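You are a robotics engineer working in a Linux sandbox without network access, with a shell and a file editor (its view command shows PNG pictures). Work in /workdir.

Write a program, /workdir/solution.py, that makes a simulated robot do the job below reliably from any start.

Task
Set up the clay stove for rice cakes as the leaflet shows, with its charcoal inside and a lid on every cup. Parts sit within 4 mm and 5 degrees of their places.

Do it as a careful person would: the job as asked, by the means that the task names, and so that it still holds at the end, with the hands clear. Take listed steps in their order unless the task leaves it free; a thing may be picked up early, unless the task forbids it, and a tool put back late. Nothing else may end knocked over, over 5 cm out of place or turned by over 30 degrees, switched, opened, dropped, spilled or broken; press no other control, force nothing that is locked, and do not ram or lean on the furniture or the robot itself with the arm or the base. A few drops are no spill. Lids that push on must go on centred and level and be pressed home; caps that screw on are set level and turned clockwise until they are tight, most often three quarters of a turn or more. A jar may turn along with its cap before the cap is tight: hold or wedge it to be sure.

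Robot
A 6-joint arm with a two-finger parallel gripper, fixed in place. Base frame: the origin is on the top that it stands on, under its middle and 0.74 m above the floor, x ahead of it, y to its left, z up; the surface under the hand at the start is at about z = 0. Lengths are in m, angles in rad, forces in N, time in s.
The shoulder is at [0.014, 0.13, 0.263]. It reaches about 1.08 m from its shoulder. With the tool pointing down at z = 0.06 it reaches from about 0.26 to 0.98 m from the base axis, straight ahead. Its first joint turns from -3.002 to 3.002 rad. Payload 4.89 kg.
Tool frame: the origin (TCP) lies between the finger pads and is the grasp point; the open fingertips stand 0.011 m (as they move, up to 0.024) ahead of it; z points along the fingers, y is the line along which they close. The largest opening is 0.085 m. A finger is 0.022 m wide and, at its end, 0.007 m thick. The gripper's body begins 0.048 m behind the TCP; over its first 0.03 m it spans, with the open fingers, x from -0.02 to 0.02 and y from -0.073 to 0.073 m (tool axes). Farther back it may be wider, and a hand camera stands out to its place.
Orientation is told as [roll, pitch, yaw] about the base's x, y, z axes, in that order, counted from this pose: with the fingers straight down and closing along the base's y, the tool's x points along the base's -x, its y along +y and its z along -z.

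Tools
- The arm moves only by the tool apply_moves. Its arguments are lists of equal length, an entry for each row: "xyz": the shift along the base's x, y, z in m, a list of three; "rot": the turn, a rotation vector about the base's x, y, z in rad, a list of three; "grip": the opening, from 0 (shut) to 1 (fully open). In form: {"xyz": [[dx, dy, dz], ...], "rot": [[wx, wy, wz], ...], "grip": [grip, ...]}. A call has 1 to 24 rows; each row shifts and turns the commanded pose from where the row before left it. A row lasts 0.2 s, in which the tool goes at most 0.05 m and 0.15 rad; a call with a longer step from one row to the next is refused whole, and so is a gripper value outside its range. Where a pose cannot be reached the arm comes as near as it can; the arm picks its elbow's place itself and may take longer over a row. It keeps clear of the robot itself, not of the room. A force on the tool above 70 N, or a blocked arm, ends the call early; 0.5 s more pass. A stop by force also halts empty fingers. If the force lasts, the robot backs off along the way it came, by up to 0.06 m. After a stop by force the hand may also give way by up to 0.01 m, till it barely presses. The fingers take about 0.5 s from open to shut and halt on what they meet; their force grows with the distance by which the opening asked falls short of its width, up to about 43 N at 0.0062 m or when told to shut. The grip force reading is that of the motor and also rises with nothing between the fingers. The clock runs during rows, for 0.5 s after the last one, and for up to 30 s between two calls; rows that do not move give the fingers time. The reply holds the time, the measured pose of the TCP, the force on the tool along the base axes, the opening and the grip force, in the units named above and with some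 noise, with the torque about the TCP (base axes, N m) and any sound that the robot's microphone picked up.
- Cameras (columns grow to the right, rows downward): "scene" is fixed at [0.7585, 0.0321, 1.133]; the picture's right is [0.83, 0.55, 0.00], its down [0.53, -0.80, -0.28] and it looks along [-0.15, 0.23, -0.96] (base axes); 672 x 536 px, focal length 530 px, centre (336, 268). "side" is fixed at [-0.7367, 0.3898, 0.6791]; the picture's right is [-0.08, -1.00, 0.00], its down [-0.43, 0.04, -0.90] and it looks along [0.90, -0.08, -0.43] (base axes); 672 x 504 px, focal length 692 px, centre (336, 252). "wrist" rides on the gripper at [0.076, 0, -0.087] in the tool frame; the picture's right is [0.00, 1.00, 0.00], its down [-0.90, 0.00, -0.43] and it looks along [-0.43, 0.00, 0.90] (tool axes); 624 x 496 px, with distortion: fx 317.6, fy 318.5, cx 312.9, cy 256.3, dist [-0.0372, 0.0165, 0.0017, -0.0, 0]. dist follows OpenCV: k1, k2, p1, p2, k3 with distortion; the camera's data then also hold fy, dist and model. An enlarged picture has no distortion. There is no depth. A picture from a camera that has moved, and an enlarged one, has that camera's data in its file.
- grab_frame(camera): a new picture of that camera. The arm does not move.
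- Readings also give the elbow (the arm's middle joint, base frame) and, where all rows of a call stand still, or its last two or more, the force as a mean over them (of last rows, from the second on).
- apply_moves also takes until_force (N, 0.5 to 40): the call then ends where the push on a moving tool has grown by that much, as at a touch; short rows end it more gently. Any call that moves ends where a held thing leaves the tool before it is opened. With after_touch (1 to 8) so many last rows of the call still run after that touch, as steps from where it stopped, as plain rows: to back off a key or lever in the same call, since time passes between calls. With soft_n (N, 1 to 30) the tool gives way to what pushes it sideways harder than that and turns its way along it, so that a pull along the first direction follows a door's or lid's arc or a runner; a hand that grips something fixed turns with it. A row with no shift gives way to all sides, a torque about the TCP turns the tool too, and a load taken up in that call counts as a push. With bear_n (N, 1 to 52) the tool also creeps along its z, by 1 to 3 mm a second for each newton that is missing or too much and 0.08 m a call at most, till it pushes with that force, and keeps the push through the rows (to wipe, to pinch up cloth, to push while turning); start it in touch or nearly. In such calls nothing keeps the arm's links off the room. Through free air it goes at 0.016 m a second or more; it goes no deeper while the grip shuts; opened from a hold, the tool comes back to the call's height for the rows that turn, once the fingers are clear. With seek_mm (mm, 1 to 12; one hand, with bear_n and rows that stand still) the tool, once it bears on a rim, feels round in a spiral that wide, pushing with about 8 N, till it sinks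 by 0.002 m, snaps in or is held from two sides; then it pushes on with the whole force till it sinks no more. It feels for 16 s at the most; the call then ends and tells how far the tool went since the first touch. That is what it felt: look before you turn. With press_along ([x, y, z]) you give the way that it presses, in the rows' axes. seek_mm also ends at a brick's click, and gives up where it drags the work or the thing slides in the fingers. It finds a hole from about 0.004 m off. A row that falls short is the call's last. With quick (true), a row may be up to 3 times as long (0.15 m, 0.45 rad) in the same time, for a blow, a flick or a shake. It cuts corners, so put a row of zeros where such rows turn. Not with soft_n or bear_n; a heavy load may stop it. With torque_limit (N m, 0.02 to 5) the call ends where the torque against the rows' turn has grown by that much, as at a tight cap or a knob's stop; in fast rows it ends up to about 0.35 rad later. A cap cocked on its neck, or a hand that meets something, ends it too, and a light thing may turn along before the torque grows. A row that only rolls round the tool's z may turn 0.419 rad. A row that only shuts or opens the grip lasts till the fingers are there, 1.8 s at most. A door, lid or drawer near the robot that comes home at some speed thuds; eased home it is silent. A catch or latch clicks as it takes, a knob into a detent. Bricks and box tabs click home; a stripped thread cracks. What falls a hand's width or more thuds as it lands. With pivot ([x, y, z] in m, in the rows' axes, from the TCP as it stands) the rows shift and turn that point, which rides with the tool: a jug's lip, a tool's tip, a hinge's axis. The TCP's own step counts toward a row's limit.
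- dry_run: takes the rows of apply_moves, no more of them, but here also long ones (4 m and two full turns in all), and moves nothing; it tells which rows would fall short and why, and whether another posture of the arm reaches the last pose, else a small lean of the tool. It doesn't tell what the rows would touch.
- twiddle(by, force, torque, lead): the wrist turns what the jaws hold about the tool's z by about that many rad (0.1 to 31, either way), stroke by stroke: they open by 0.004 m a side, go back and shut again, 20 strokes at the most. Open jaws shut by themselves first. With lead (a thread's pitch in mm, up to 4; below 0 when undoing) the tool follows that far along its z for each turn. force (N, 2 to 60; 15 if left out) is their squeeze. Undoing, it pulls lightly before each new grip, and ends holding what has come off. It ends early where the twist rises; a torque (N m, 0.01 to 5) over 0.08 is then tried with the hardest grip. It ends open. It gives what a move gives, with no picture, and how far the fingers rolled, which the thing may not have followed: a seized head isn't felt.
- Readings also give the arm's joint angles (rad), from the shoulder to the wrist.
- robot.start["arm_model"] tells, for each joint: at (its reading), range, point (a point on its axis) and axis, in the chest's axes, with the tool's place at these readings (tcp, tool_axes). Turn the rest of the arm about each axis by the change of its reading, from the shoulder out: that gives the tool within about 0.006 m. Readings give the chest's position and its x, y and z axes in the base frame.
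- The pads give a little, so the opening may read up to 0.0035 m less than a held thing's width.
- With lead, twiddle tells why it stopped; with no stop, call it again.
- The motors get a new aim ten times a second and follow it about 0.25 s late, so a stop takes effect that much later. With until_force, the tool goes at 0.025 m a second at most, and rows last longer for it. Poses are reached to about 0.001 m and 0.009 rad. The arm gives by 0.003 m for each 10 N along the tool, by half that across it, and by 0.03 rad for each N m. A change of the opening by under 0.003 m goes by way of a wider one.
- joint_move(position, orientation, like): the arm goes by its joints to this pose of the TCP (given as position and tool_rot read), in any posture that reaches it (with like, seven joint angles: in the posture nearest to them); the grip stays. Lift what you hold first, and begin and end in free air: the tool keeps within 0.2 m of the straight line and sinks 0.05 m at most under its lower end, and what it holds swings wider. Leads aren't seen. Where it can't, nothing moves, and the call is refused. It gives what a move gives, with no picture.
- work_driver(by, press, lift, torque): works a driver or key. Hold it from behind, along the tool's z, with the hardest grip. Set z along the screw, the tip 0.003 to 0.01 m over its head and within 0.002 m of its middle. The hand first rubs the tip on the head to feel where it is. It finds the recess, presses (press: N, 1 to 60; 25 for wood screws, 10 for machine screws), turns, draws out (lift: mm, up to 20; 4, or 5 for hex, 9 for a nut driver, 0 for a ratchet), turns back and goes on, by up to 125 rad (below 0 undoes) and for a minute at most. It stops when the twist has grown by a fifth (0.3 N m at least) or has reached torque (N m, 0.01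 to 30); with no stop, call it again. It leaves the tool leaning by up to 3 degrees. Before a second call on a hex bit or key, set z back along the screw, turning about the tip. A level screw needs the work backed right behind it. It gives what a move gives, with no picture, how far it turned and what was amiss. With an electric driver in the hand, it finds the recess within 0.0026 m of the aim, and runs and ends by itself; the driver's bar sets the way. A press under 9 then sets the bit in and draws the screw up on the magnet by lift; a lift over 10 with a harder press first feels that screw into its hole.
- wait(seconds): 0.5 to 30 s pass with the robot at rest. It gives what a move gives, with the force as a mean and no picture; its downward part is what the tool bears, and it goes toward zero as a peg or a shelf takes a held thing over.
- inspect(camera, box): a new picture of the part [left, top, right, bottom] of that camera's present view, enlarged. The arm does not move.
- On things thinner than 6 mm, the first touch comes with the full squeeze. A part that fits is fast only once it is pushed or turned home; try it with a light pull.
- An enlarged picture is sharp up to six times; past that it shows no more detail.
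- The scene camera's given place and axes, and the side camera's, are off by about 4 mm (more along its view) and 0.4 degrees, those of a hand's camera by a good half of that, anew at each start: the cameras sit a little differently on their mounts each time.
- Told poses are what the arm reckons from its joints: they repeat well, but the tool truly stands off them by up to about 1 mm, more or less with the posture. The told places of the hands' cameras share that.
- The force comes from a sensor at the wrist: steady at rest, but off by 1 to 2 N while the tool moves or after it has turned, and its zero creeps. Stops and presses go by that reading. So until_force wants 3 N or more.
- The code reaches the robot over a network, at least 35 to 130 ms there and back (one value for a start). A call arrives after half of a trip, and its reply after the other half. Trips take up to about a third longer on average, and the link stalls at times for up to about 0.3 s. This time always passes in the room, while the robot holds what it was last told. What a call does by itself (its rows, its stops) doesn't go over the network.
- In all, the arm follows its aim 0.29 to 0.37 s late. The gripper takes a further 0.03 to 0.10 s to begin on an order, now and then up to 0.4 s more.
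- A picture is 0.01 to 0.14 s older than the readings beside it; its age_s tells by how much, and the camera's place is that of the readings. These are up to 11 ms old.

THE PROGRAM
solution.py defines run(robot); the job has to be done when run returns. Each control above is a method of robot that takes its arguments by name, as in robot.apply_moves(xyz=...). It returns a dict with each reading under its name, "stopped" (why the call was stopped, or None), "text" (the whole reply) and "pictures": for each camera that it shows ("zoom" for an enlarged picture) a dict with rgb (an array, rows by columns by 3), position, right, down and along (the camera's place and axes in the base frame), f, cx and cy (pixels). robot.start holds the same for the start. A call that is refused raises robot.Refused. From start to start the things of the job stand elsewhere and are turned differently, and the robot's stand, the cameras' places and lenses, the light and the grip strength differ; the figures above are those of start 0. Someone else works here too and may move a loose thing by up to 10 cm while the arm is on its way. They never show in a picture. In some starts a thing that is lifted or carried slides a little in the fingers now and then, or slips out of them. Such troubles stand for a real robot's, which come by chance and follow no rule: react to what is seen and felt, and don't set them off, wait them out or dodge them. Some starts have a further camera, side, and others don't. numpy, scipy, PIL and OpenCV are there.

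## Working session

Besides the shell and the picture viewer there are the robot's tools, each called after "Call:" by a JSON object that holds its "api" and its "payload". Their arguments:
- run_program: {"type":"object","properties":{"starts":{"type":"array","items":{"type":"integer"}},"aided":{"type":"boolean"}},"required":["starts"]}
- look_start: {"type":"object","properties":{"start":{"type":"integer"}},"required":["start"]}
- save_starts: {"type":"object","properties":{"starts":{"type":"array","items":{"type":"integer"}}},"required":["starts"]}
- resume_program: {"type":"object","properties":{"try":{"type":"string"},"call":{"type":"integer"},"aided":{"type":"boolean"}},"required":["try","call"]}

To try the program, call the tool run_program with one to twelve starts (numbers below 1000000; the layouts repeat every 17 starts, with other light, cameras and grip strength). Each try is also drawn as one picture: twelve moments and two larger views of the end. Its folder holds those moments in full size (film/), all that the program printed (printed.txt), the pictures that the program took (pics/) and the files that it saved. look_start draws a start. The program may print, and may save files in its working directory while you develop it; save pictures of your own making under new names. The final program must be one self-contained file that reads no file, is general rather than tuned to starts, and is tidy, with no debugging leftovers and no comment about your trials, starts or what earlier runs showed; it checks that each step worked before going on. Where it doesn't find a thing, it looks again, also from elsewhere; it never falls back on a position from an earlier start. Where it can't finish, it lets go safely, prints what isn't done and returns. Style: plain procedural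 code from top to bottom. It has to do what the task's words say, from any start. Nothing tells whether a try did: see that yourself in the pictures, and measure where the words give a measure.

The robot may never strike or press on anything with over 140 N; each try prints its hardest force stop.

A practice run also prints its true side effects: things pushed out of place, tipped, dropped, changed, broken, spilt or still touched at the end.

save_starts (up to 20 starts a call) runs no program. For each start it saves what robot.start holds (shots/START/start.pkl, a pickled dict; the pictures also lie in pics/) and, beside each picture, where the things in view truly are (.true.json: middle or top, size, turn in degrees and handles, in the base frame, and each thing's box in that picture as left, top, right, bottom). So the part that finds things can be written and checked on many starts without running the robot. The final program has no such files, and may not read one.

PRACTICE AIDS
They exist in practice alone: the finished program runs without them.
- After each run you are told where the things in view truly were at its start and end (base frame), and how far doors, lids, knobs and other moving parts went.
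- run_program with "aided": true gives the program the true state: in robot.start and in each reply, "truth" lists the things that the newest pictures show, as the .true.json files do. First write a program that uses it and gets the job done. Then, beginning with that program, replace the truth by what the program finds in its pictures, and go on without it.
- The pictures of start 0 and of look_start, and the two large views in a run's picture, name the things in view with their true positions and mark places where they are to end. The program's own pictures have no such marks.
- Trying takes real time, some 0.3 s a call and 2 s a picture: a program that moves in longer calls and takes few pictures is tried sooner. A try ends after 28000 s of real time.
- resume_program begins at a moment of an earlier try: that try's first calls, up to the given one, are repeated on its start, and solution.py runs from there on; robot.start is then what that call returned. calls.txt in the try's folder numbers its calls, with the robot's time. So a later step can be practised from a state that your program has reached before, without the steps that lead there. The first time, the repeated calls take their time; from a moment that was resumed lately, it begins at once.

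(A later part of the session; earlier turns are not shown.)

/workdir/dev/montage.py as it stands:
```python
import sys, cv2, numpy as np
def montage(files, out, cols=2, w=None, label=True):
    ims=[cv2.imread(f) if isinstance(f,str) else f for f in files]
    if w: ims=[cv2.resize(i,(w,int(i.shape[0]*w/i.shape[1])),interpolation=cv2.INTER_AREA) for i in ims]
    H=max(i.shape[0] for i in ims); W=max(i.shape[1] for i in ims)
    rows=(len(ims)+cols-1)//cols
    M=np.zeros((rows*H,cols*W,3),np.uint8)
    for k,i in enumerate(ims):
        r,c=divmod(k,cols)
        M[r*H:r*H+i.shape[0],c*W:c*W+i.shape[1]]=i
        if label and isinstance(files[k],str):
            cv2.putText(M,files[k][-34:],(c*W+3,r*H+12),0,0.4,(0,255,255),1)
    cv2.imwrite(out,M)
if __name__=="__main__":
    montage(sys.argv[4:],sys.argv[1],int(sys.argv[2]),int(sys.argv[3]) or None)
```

View /tmp/m1.png

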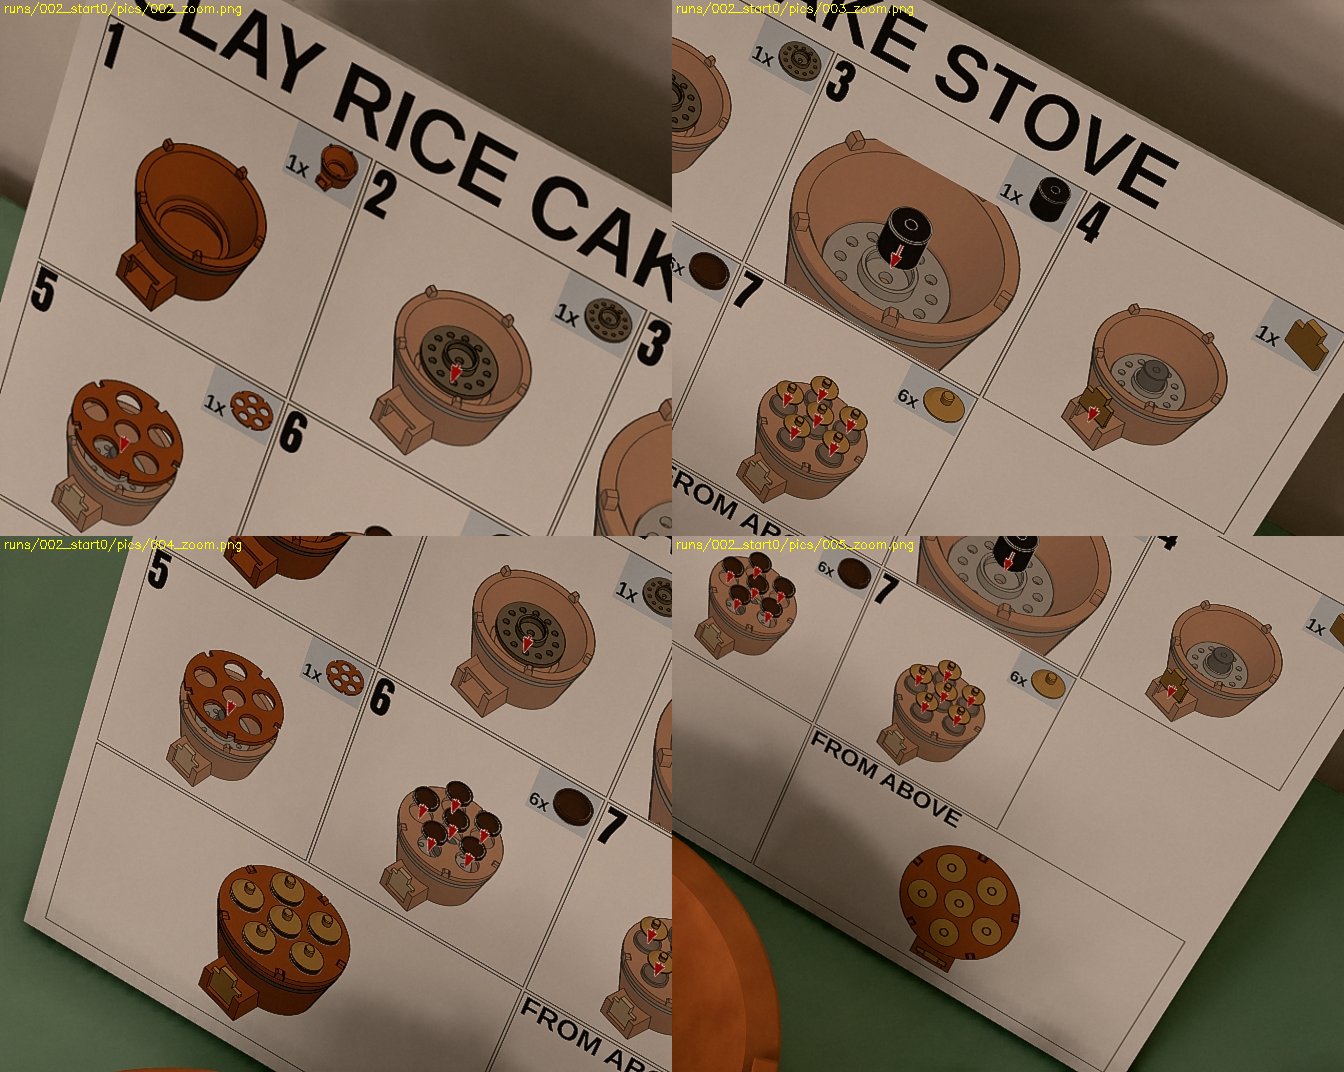

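View /tmp/m2.png

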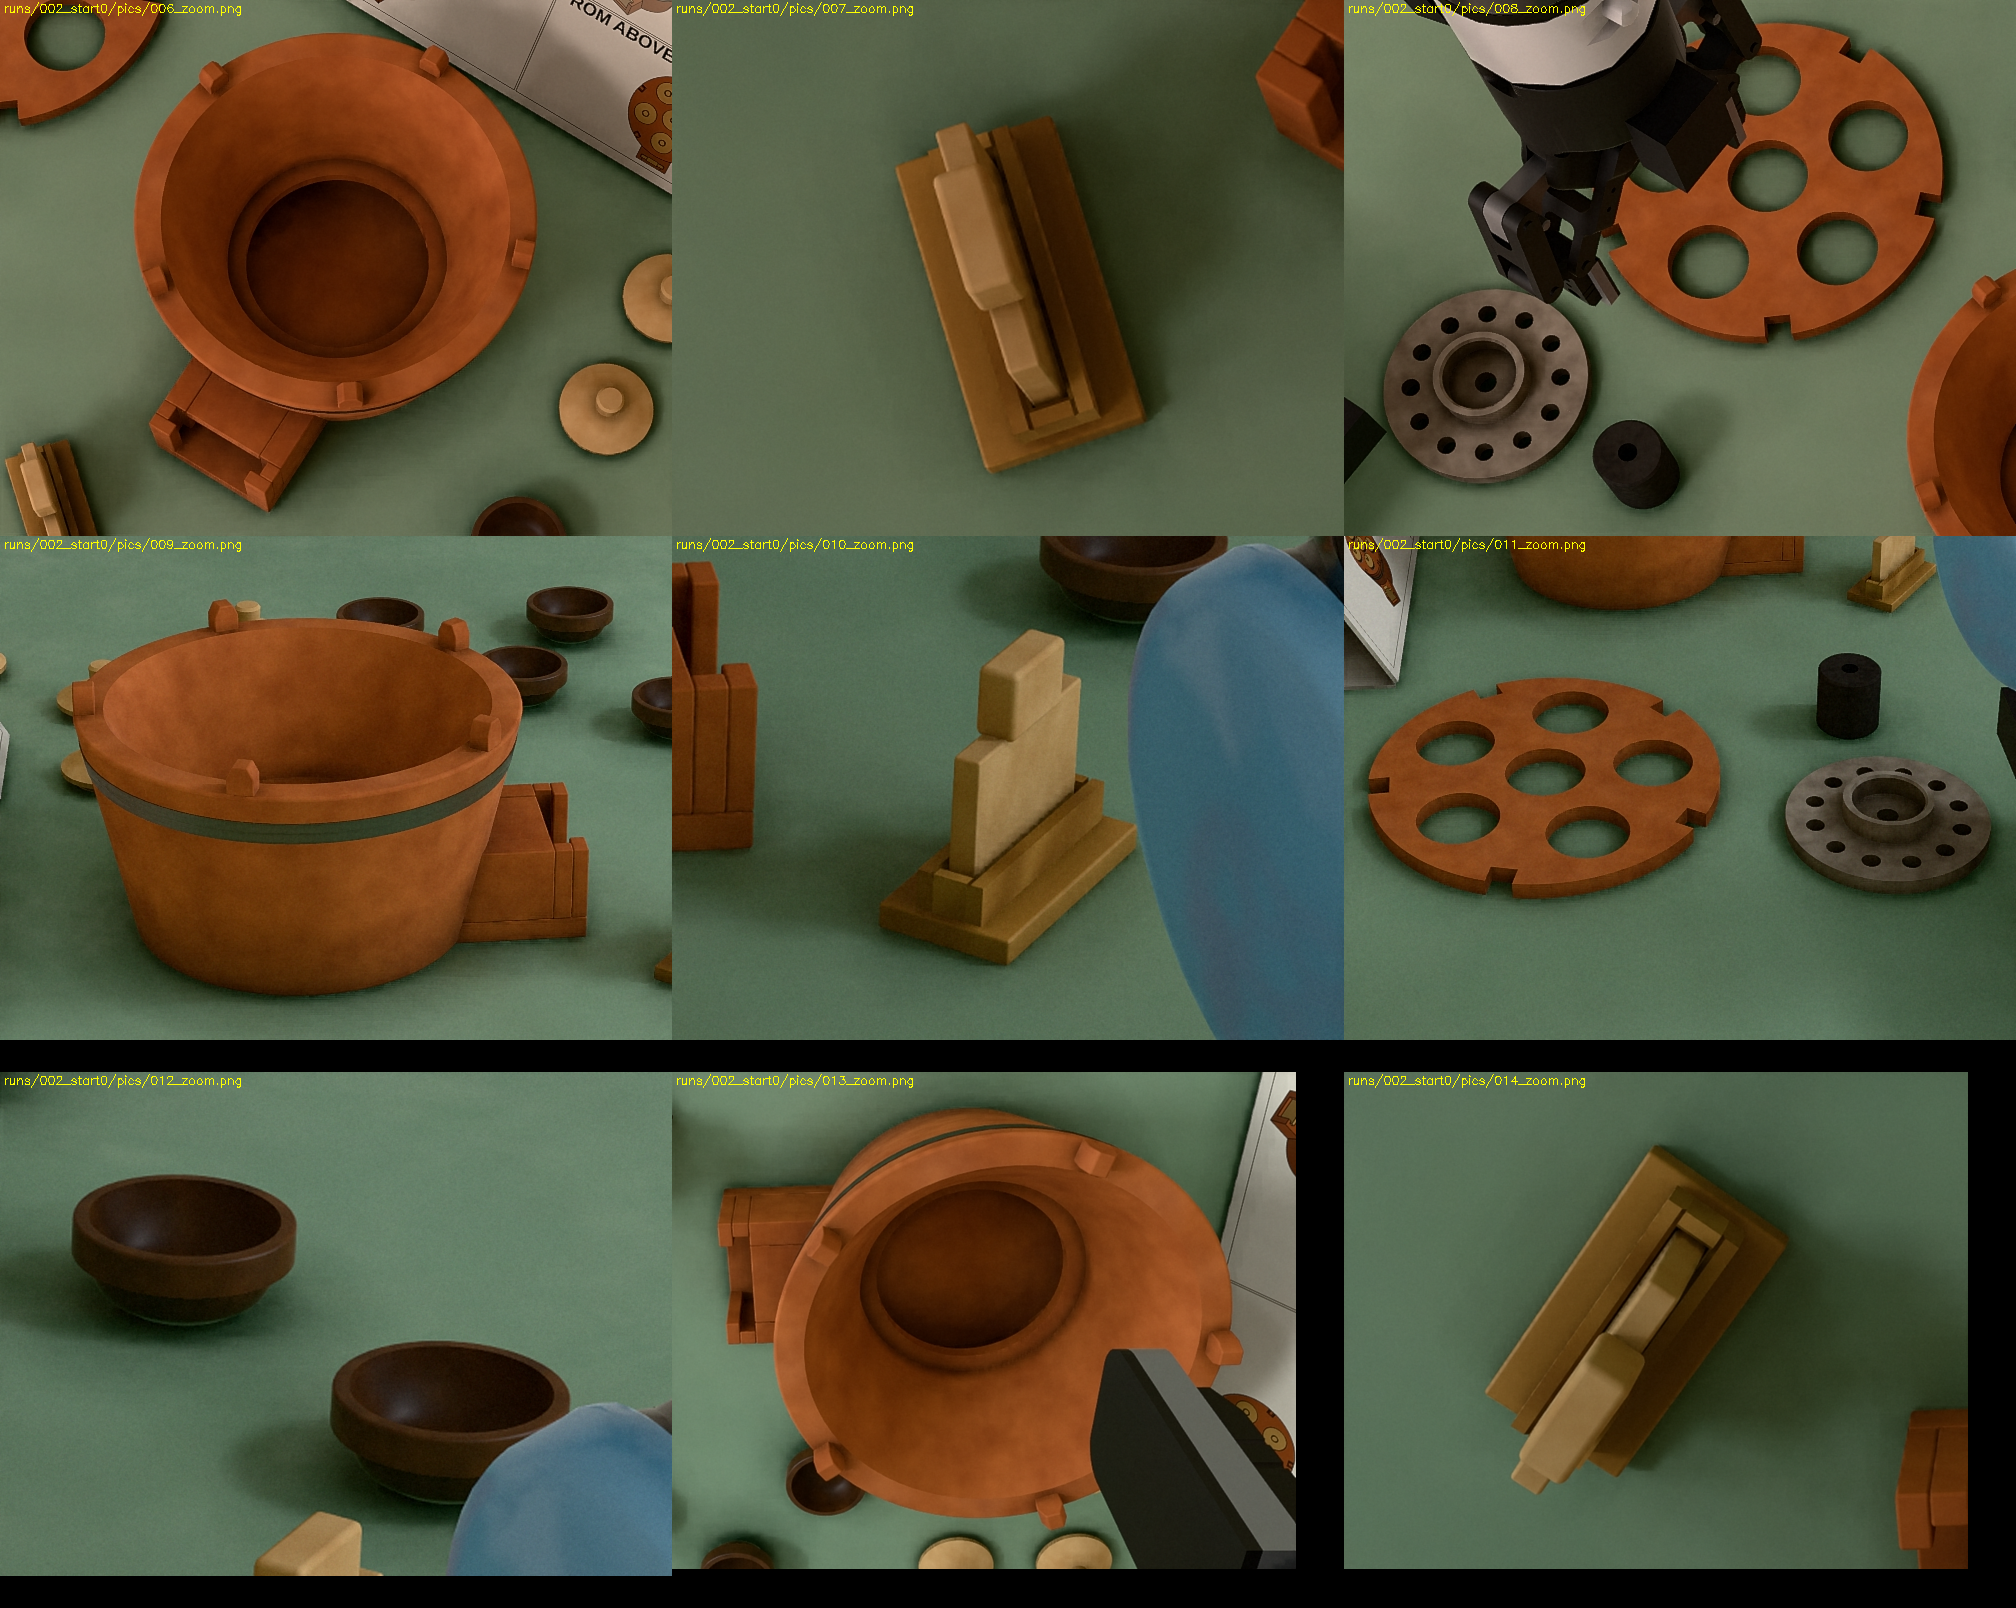

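```bash
cd /workdir; python3 dev/montage.py /tmp/m1.png 3 0 shots/{1,2,3,4,5,6,7,8,9}/pics/000_scene.png; python3 dev/montage.py /tmp/m2.png 3 0 shots/{10,11,12,13,14,15,16}/pics/000_scene.png
python3 - <<'EOF'
import json,pickle,glob,numpy as np
for s in range(17):
    st=pickle.load(open(f'shots/{s}/start.pkl','rb'))
    T={}
    for f in glob.glob(f'shots/{s}/pics/*.true.json'):
        for t in json.load(open(f))['things']:
            T[(t['name'],tuple(t['centre']))]=t
    p=st['pictures']
    print('==',s,st['position'],st['tool_rot'],st['chest position'],list(p),'scene',p['scene']['position'],p['scene']['along'],p['scene']['f'],p['scene']['rgb'].shape,'wrist',p['wrist']['f'],p['wrist']['rgb'].shape, np.round(p['wrist']['position']-st['position'],4),p['wrist']['along'])
    names={}
    for (n,c),t in T.items(): names.setdefault(n,[]).append(t)
    for n,l in names.items():
        print('  ',n,len(l),l[0]['size'],l[0]['foot_top_z'],[(t['centre'][0],t['centre'][1]) + ((t['yaw'],) if len(l)==1 else ()) for t in l])
EOF
```

```text
== 0 [0.3628, 0.2494, 0.3898] [0.002, 0.0, 0.0] [0.0001, -0.0002, 0.2632] ['scene', 'wrist', 'side'] scene [0.7585 0.0321 1.133 ] [-0.1524  0.2306 -0.961 ] 529.9 (536, 672, 3) wrist 317.6 (496, 624, 3) [-0.0771  0.0006  0.0872] [ 0.4307  0.0028 -0.9025]
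   clay stove 1 [0.232, 0.263, 0.14] [0.0, 0.14] [(0.528, 0.338, 2.0)]
   fire grate 1 [0.131, 0.131, 0.024] [0.0, 0.024] [(0.149, 0.197, 8.0)]
   charcoal briquette 1 [0.044, 0.044, 0.045] [0.0, 0.045] [(0.27, 0.203, -5.0)]
   cup plate 1 [0.232, 0.232, 0.011] [0.0, 0.011] [(0.212, 0.415, 4.0)]
   clay cup 6 [0.058, 0.058, 0.024] [0.0, 0.024] [(0.641, 0.066), (0.75, 0.114), (0.907, 0.161), (0.712, 0.271), (0.806, 0.205), (0.897, 0.288)]
   clay lid 6 [0.058, 0.058, 0.031] [0.0, 0.031] [(0.711, 0.376), (0.81, 0.375), (0.9, 0.375), (0.707, 0.46), (0.807, 0.467), (0.867, 0.56)]
== 1 [0.4412, -0.0911, 0.3757] [0.0, -0.002, 0.0] [0.0, 0.0002, 0.2628] ['scene', 'wrist', 'side'] scene [ 0.539  -0.0111  1.2171] [ 0.0069  0.2714 -0.9624] 709.7 (536, 672, 3) wrist 317.6 (496, 624, 3) [-0.0765  0.0014  0.0868] [ 4.307e-01 -1.000e-04 -9.026e-01]
   clay stove 1 [0.232, 0.263, 0.14] [0.0, 0.14] [(0.525, 0.294, 1.0)]
   fire grate 1 [0.131, 0.131, 0.024] [0.0, 0.024] [(0.088, 0.225, -19.0)]
   charcoal briquette 1 [0.044, 0.044, 0.045] [0.0, 0.045] [(0.262, 0.19, -22.0)]
   cup plate 1 [0.232, 0.232, 0.011] [0.0, 0.011] [(0.22, 0.385, 14.0)]
   clay cup 6 [0.058, 0.058, 0.024] [0.0, 0.024] [(0.705, 0.155), (0.803, 0.096), (0.934, 0.144), (0.699, 0.276), (0.798, 0.283), (0.908, 0.261)]
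   clay lid 6 [0.058, 0.058, 0.031] [0.0, 0.031] [(0.72, 0.373), (0.81, 0.375), (0.9, 0.375), (0.718, 0.465), (0.805, 0.462), (0.912, 0.544)]
== 2 [0.5466, -0.0329, 0.3689] [-0.002, -0.002, 0.002] [-0.0, -0.0001, 0.2629] ['scene', 'wrist', 'side'] scene [0.3708 0.0614 1.1345] [ 0.2038  0.1952 -0.9594] 583.4 (536, 672, 3) wrist 317.6 (496, 624, 3) [-0.0774 -0.001   0.087 ] [ 0.4342 -0.0016 -0.9008]
   clay stove 1 [0.232, 0.263, 0.14] [0.0, 0.14] [(0.542, 0.261, -3.0)]
   fire grate 1 [0.131, 0.131, 0.024] [0.0, 0.024] [(0.129, 0.207, -4.0)]
   charcoal briquette 1 [0.044, 0.044, 0.045] [0.0, 0.045] [(0.267, 0.204, 1.0)]
   cup plate 1 [0.232, 0.232, 0.011] [0.0, 0.011] [(0.263, 0.365, 2.0)]
   clay cup 6 [0.058, 0.058, 0.024] [0.0, 0.024] [(0.72, 0.195), (0.807, 0.09), (0.941, 0.19), (0.72, 0.285), (0.81, 0.285), (0.797, 0.189)]
   clay lid 6 [0.058, 0.058, 0.031] [0.0, 0.031] [(0.724, 0.373), (0.81, 0.375), (0.9, 0.375), (0.705, 0.465), (0.798, 0.468), (0.838, 0.555)]
== 3 [0.3793, 0.3943, 0.3048] [0.0, 0.0, 0.002] [0.0, 0.0, 0.2629] ['scene', 'wrist', 'side'] scene [0.7592 0.0526 1.1395] [-0.1621  0.1969 -0.9669] 642.9 (536, 672, 3) wrist 317.6 (496, 624, 3) [-0.0753  0.002   0.0872] [ 4.303e-01 -5.000e-04 -9.027e-01]
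   clay stove 1 [0.232, 0.263, 0.14] [0.0, 0.14] [(0.524, 0.349, 0.0)]
   fire grate 1 [0.131, 0.131, 0.024] [0.0, 0.024] [(0.126, 0.225, -33.0)]
   charcoal briquette 1 [0.044, 0.044, 0.045] [0.0, 0.045] [(0.329, 0.158, -36.0)]
   cup plate 1 [0.232, 0.232, 0.011] [0.0, 0.011] [(0.235, 0.38, 11.0)]
   clay cup 6 [0.058, 0.058, 0.024] [0.0, 0.024] [(0.709, 0.173), (0.805, 0.18), (0.951, 0.193), (0.697, 0.268), (0.802, 0.282), (0.923, 0.285)]
   clay lid 6 [0.058, 0.058, 0.031] [0.0, 0.031] [(0.708, 0.377), (0.81, 0.375), (0.9, 0.375), (0.699, 0.468), (0.81, 0.49), (0.921, 0.491)]
== 4 [0.5002, 0.2168, 0.3566] [0.0, 0.0, 0.0] [0.0001, -0.0001, 0.2632] ['scene', 'wrist', 'side'] scene [0.2109 0.5032 1.1323] [ 0.3163 -0.2164 -0.9237] 593.8 (536, 672, 3) wrist 317.6 (496, 624, 3) [-0.0744 -0.0004  0.0869] [ 4.308e-01 -7.000e-04 -9.024e-01]
   clay stove 1 [0.232, 0.263, 0.14] [0.0, 0.14] [(0.531, 0.333, -2.0)]
   fire grate 1 [0.131, 0.131, 0.024] [0.0, 0.024] [(0.101, 0.215, -11.0)]
   charcoal briquette 1 [0.044, 0.044, 0.045] [0.0, 0.045] [(0.34, 0.138, -8.0)]
   cup plate 1 [0.232, 0.232, 0.011] [0.0, 0.011] [(0.252, 0.363, 4.0)]
   clay cup 6 [0.058, 0.058, 0.024] [0.0, 0.024] [(0.629, 0.084), (0.73, 0.123), (0.873, 0.173), (0.715, 0.225), (0.809, 0.279), (0.928, 0.288)]
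   clay lid 6 [0.058, 0.058, 0.031] [0.0, 0.031] [(0.72, 0.375), (0.81, 0.375), (0.9, 0.375), (0.715, 0.469), (0.81, 0.465), (0.837, 0.575)]
== 5 [0.4887, 0.0605, 0.3566] [0.0, 0.0, 0.0] [0.0001, -0.0001, 0.2627] ['scene', 'wrist', 'side'] scene [0.6071 0.2684 1.1734] [-0.0589  0.0019 -0.9983] 523.7 (536, 672, 3) wrist 317.6 (496, 624, 3) [-0.0774  0.0006  0.0868] [ 4.284e-01 -5.000e-04 -9.036e-01]
   clay stove 1 [0.232, 0.263, 0.14] [0.0, 0.14] [(0.534, 0.324, 2.0)]
   fire grate 1 [0.131, 0.131, 0.024] [0.0, 0.024] [(0.144, 0.198, 18.0)]
   charcoal briquette 1 [0.044, 0.044, 0.045] [0.0, 0.045] [(0.337, 0.092, -20.0)]
   cup plate 1 [0.232, 0.232, 0.011] [0.0, 0.011] [(0.194, 0.395, -4.0)]
   clay cup 6 [0.058, 0.058, 0.024] [0.0, 0.024] [(0.618, 0.132), (0.776, 0.117), (0.937, 0.167), (0.718, 0.255), (0.81, 0.285), (0.911, 0.279)]
   clay lid 6 [0.058, 0.058, 0.031] [0.0, 0.031] [(0.72, 0.375), (0.81, 0.375), (0.9, 0.375), (0.722, 0.464), (0.813, 0.463), (0.905, 0.521)]
== 6 [0.1636, 0.4028, 0.3131] [0.002, 0.0, 0.002] [-0.0, 0.0001, 0.263] ['scene', 'wrist', 'side'] scene [ 0.6543 -0.0301  1.1281] [-0.0987  0.2842 -0.9537] 630.9 (536, 672, 3) wrist 317.6 (496, 624, 3) [-0.0742 -0.0003  0.087 ] [ 0.4307  0.0018 -0.9025]
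   clay stove 1 [0.232, 0.263, 0.14] [0.0, 0.14] [(0.518, 0.329, 0.0)]
   fire grate 1 [0.131, 0.131, 0.024] [0.0, 0.024] [(0.207, 0.082, 5.0)]
   charcoal briquette 1 [0.044, 0.044, 0.045] [0.0, 0.045] [(0.239, 0.19, 0.0)]
   cup plate 1 [0.232, 0.232, 0.011] [0.0, 0.011] [(0.215, 0.385, 12.0)]
   clay cup 6 [0.058, 0.058, 0.024] [0.0, 0.024] [(0.664, 0.086), (0.759, 0.125), (0.901, 0.112), (0.702, 0.214), (0.793, 0.269), (0.901, 0.246)]
   clay lid 6 [0.058, 0.058, 0.031] [0.0, 0.031] [(0.709, 0.378), (0.811, 0.376), (0.9, 0.375), (0.726, 0.463), (0.813, 0.468), (0.884, 0.577)]
== 7 [0.5218, 0.0762, 0.3465] [-0.001, 0.0, 0.0] [0.0, 0.0001, 0.263] ['scene', 'wrist', 'side'] scene [ 0.3667 -0.1153  1.4938] [ 0.1379  0.2758 -0.9513] 736.3 (536, 672, 3) wrist 317.6 (496, 624, 3) [-0.0746 -0.0005  0.0869] [ 0.4318 -0.0011 -0.9019]
   clay stove 1 [0.232, 0.263, 0.14] [0.0, 0.14] [(0.535, 0.253, 0.0)]
   fire grate 1 [0.131, 0.131, 0.024] [0.0, 0.024] [(0.122, 0.229, 16.0)]
   charcoal briquette 1 [0.044, 0.044, 0.045] [0.0, 0.045] [(0.273, 0.212, -7.0)]
   cup plate 1 [0.232, 0.232, 0.011] [0.0, 0.011] [(0.221, 0.389, -10.0)]
   clay cup 6 [0.058, 0.058, 0.024] [0.0, 0.024] [(0.612, 0.073), (0.781, 0.188), (0.861, 0.1), (0.708, 0.281), (0.8, 0.272), (0.927, 0.286)]
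   clay lid 6 [0.058, 0.058, 0.031] [0.0, 0.031] [(0.71, 0.373), (0.81, 0.375), (0.9, 0.375), (0.679, 0.456), (0.81, 0.537), (0.907, 0.544)]
== 8 [0.2127, 0.5188, 0.3016] [-0.002, 0.0, 0.0] [-0.0, -0.0003, 0.2629] ['scene', 'wrist', 'side'] scene [ 0.6787 -0.0187  1.1681] [-0.1272  0.2678 -0.955 ] 555.4 (536, 672, 3) wrist 317.6 (496, 624, 3) [-0.0752 -0.0008  0.0869] [ 0.4308 -0.0029 -0.9025]
   clay stove 1 [0.232, 0.263, 0.14] [0.0, 0.14] [(0.52, 0.334, 2.0)]
   fire grate 1 [0.131, 0.131, 0.024] [0.0, 0.024] [(0.099, 0.274, -36.0)]
   charcoal briquette 1 [0.044, 0.044, 0.045] [0.0, 0.045] [(0.355, 0.201, -11.0)]
   cup plate 1 [0.232, 0.232, 0.011] [0.0, 0.011] [(0.265, 0.361, 2.0)]
   clay cup 6 [0.058, 0.058, 0.024] [0.0, 0.024] [(0.659, 0.143), (0.743, 0.093), (0.926, 0.169), (0.712, 0.27), (0.808, 0.225), (0.926, 0.273)]
   clay lid 6 [0.058, 0.058, 0.031] [0.0, 0.031] [(0.717, 0.374), (0.81, 0.375), (0.9, 0.375), (0.723, 0.467), (0.81, 0.465), (0.901, 0.554)]
== 9 [0.2046, 0.5923, 0.3377] [0.0, 0.0, 0.0] [-0.0001, 0.0002, 0.2631] ['scene', 'wrist', 'side'] scene [0.7387 0.0432 1.1372] [-0.1853  0.2897 -0.939 ] 503.5 (536, 672, 3) wrist 317.6 (496, 624, 3) [-0.0757 -0.0011  0.0868] [ 4.299e-01 -8.000e-04 -9.030e-01]
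   clay stove 1 [0.232, 0.263, 0.14] [0.0, 0.14] [(0.54, 0.287, -4.0)]
   fire grate 1 [0.131, 0.131, 0.024] [0.0, 0.024] [(0.109, 0.187, 6.0)]
   charcoal briquette 1 [0.044, 0.044, 0.045] [0.0, 0.045] [(0.308, 0.084, 3.0)]
   cup plate 1 [0.232, 0.232, 0.011] [0.0, 0.011] [(0.231, 0.375, 7.0)]
   clay cup 6 [0.058, 0.058, 0.024] [0.0, 0.024] [(0.647, 0.091), (0.78, 0.193), (0.79, 0.083), (0.72, 0.285), (0.81, 0.285), (0.929, 0.253)]
   clay lid 6 [0.058, 0.058, 0.031] [0.0, 0.031] [(0.72, 0.375), (0.8, 0.37), (0.9, 0.375), (0.72, 0.463), (0.809, 0.452), (0.932, 0.507)]
== 10 [0.4865, 0.0145, 0.3405] [-0.002, 0.002, 0.0] [0.0002, 0.0001, 0.2632] ['scene', 'wrist', 'side'] scene [0.6048 0.0484 1.1751] [-0.0469  0.2022 -0.9782] 654.4 (536, 672, 3) wrist 317.6 (496, 624, 3) [-0.0769 -0.0003  0.0872] [ 0.4298 -0.0015 -0.9029]
   clay stove 1 [0.232, 0.263, 0.14] [0.0, 0.14] [(0.534, 0.29, 2.0)]
   fire grate 1 [0.131, 0.131, 0.024] [0.0, 0.024] [(0.083, 0.243, -31.0)]
   charcoal briquette 1 [0.044, 0.044, 0.045] [0.0, 0.045] [(0.311, 0.102, -33.0)]
   cup plate 1 [0.232, 0.232, 0.011] [0.0, 0.011] [(0.2, 0.401, 14.0)]
   clay cup 6 [0.058, 0.058, 0.024] [0.0, 0.024] [(0.673, 0.093), (0.792, 0.135), (0.901, 0.175), (0.72, 0.287), (0.81, 0.285), (0.948, 0.269)]
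   clay lid 6 [0.058, 0.058, 0.031] [0.0, 0.031] [(0.708, 0.377), (0.81, 0.375), (0.9, 0.375), (0.721, 0.463), (0.81, 0.465), (0.896, 0.557)]
== 11 [0.4917, 0.1542, 0.3687] [0.0, 0.0, 0.0] [0.0001, -0.0002, 0.263] ['scene', 'wrist', 'side'] scene [0.5846 0.0248 1.1767] [-0.0482  0.2217 -0.9739] 625.7 (536, 672, 3) wrist 317.6 (496, 624, 3) [-0.0767 -0.0013  0.0869] [ 4.303e-01 -8.000e-04 -9.027e-01]
   clay stove 1 [0.232, 0.263, 0.14] [0.0, 0.14] [(0.54, 0.32, -1.0)]
   fire grate 1 [0.131, 0.131, 0.024] [0.0, 0.024] [(0.122, 0.231, -17.0)]
   charcoal briquette 1 [0.044, 0.044, 0.045] [0.0, 0.045] [(0.262, 0.187, -10.0)]
   cup plate 1 [0.232, 0.232, 0.011] [0.0, 0.011] [(0.22, 0.385, -3.0)]
   clay cup 6 [0.058, 0.058, 0.024] [0.0, 0.024] [(0.662, 0.085), (0.787, 0.181), (0.879, 0.112), (0.72, 0.285), (0.81, 0.285), (0.944, 0.234)]
   clay lid 6 [0.058, 0.058, 0.031] [0.0, 0.031] [(0.725, 0.371), (0.81, 0.375), (0.9, 0.375), (0.715, 0.463), (0.81, 0.465), (0.943, 0.471)]
== 12 [0.4761, 0.143, 0.3193] [0.0, 0.0, 0.0] [0.0001, 0.0, 0.2629] ['scene', 'wrist', 'side'] scene [ 0.8124 -0.0868  1.4485] [-0.1656  0.2348 -0.9578] 736.3 (536, 672, 3) wrist 317.6 (496, 624, 3) [-0.0758  0.0014  0.0869] [ 0.4301  0.0013 -0.9027]
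   clay stove 1 [0.232, 0.263, 0.14] [0.0, 0.14] [(0.541, 0.279, 1.0)]
   fire grate 1 [0.131, 0.131, 0.024] [0.0, 0.024] [(0.108, 0.282, -17.0)]
   charcoal briquette 1 [0.044, 0.044, 0.045] [0.0, 0.045] [(0.235, 0.187, -19.0)]
   cup plate 1 [0.232, 0.232, 0.011] [0.0, 0.011] [(0.268, 0.368, -10.0)]
   clay cup 6 [0.058, 0.058, 0.024] [0.0, 0.024] [(0.71, 0.113), (0.814, 0.196), (0.909, 0.102), (0.711, 0.234), (0.812, 0.283), (0.909, 0.247)]
   clay lid 6 [0.058, 0.058, 0.031] [0.0, 0.031] [(0.719, 0.38), (0.81, 0.375), (0.9, 0.375), (0.669, 0.47), (0.793, 0.471), (0.897, 0.473)]
== 13 [0.4826, -0.0191, 0.3324] [0.0, -0.002, 0.0] [-0.0001, -0.0, 0.263] ['scene', 'wrist', 'side'] scene [0.7116 0.0266 1.145 ] [-0.1173  0.2269 -0.9668] 685.7 (536, 672, 3) wrist 317.6 (496, 624, 3) [-0.0759 -0.0017  0.0871] [ 4.311e-01  4.000e-04 -9.023e-01]
   clay stove 1 [0.232, 0.263, 0.14] [0.0, 0.14] [(0.533, 0.319, 0.0)]
   fire grate 1 [0.131, 0.131, 0.024] [0.0, 0.024] [(0.131, 0.232, -21.0)]
   charcoal briquette 1 [0.044, 0.044, 0.045] [0.0, 0.045] [(0.306, 0.155, 27.0)]
   cup plate 1 [0.232, 0.232, 0.011] [0.0, 0.011] [(0.276, 0.367, 0.0)]
   clay cup 6 [0.058, 0.058, 0.024] [0.0, 0.024] [(0.665, 0.115), (0.787, 0.193), (0.883, 0.167), (0.714, 0.287), (0.81, 0.285), (0.944, 0.247)]
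   clay lid 6 [0.058, 0.058, 0.031] [0.0, 0.031] [(0.72, 0.375), (0.803, 0.378), (0.9, 0.375), (0.713, 0.462), (0.808, 0.472), (0.898, 0.492)]
== 14 [0.5756, -0.0878, 0.2888] [0.0, 0.0, 0.0] [0.0, 0.0, 0.263] ['scene', 'wrist', 'side'] scene [ 0.5505 -0.0574  1.189 ] [-0.0063  0.3004 -0.9538] 702.6 (536, 672, 3) wrist 317.6 (496, 624, 3) [-0.0748 -0.0003  0.0869] [ 4.309e-01  2.000e-04 -9.024e-01]
   clay stove 1 [0.232, 0.263, 0.14] [0.0, 0.14] [(0.542, 0.296, 3.0)]
   fire grate 1 [0.131, 0.131, 0.024] [0.0, 0.024] [(0.082, 0.26, -19.0)]
   charcoal briquette 1 [0.044, 0.044, 0.045] [0.0, 0.045] [(0.219, 0.178, -8.0)]
   cup plate 1 [0.232, 0.232, 0.011] [0.0, 0.011] [(0.285, 0.367, 2.0)]
   clay cup 6 [0.058, 0.058, 0.024] [0.0, 0.024] [(0.688, 0.101), (0.747, 0.189), (0.835, 0.076), (0.72, 0.285), (0.81, 0.285), (0.931, 0.197)]
   clay lid 6 [0.058, 0.058, 0.031] [0.0, 0.031] [(0.72, 0.375), (0.81, 0.375), (0.9, 0.375), (0.723, 0.464), (0.804, 0.46), (0.899, 0.514)]
== 15 [0.3254, 0.299, 0.394] [-0.002, 0.0, 0.002] [0.0002, 0.0, 0.2631] ['scene', 'wrist', 'side'] scene [ 0.5612 -0.0246  1.1351] [-0.0381  0.2726 -0.9614] 601.2 (536, 672, 3) wrist 317.6 (496, 624, 3) [-0.0745  0.001   0.0872] [ 0.4309 -0.     -0.9024]
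   clay stove 1 [0.232, 0.263, 0.14] [0.0, 0.14] [(0.538, 0.346, 5.0)]
   fire grate 1 [0.131, 0.131, 0.024] [0.0, 0.024] [(0.089, 0.215, 0.0)]
   charcoal briquette 1 [0.044, 0.044, 0.045] [0.0, 0.045] [(0.339, 0.116, -8.0)]
   cup plate 1 [0.232, 0.232, 0.011] [0.0, 0.011] [(0.254, 0.386, 13.0)]
   clay cup 6 [0.058, 0.058, 0.024] [0.0, 0.024] [(0.642, 0.092), (0.757, 0.138), (0.859, 0.124), (0.719, 0.276), (0.806, 0.266), (0.944, 0.261)]
   clay lid 6 [0.058, 0.058, 0.031] [0.0, 0.031] [(0.718, 0.37), (0.81, 0.375), (0.9, 0.375), (0.716, 0.452), (0.81, 0.465), (0.895, 0.494)]
== 16 [0.6119, 0.1388, 0.3648] [-0.002, 0.002, 0.0] [-0.0002, 0.0001, 0.263] ['scene', 'wrist', 'side'] scene [0.4001 0.4995 0.7349] [ 0.1352 -0.3888 -0.9114] 279.3 (536, 672, 3) wrist 317.6 (496, 624, 3) [-0.0773  0.0007  0.0872] [ 0.4287 -0.0011 -0.9034]
   clay stove 1 [0.232, 0.263, 0.14] [0.0, 0.14] [(0.53, 0.282, 4.0)]
   fire grate 1 [0.131, 0.131, 0.024] [0.0, 0.024] [(0.083, 0.23, -9.0)]
   charcoal briquette 1 [0.044, 0.044, 0.045] [0.0, 0.045] [(0.326, 0.195, -25.0)]
   cup plate 1 [0.232, 0.232, 0.011] [0.0, 0.011] [(0.24, 0.379, -11.0)]
   clay cup 6 [0.058, 0.058, 0.024] [0.0, 0.024] [(0.71, 0.187), (0.796, 0.099), (0.914, 0.18), (0.714, 0.271), (0.806, 0.274), (0.925, 0.286)]
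   clay lid 6 [0.058, 0.058, 0.031] [0.0, 0.031] [(0.704, 0.381), (0.792, 0.376), (0.891, 0.376), (0.718, 0.463), (0.81, 0.465), (0.908, 0.474)]
```

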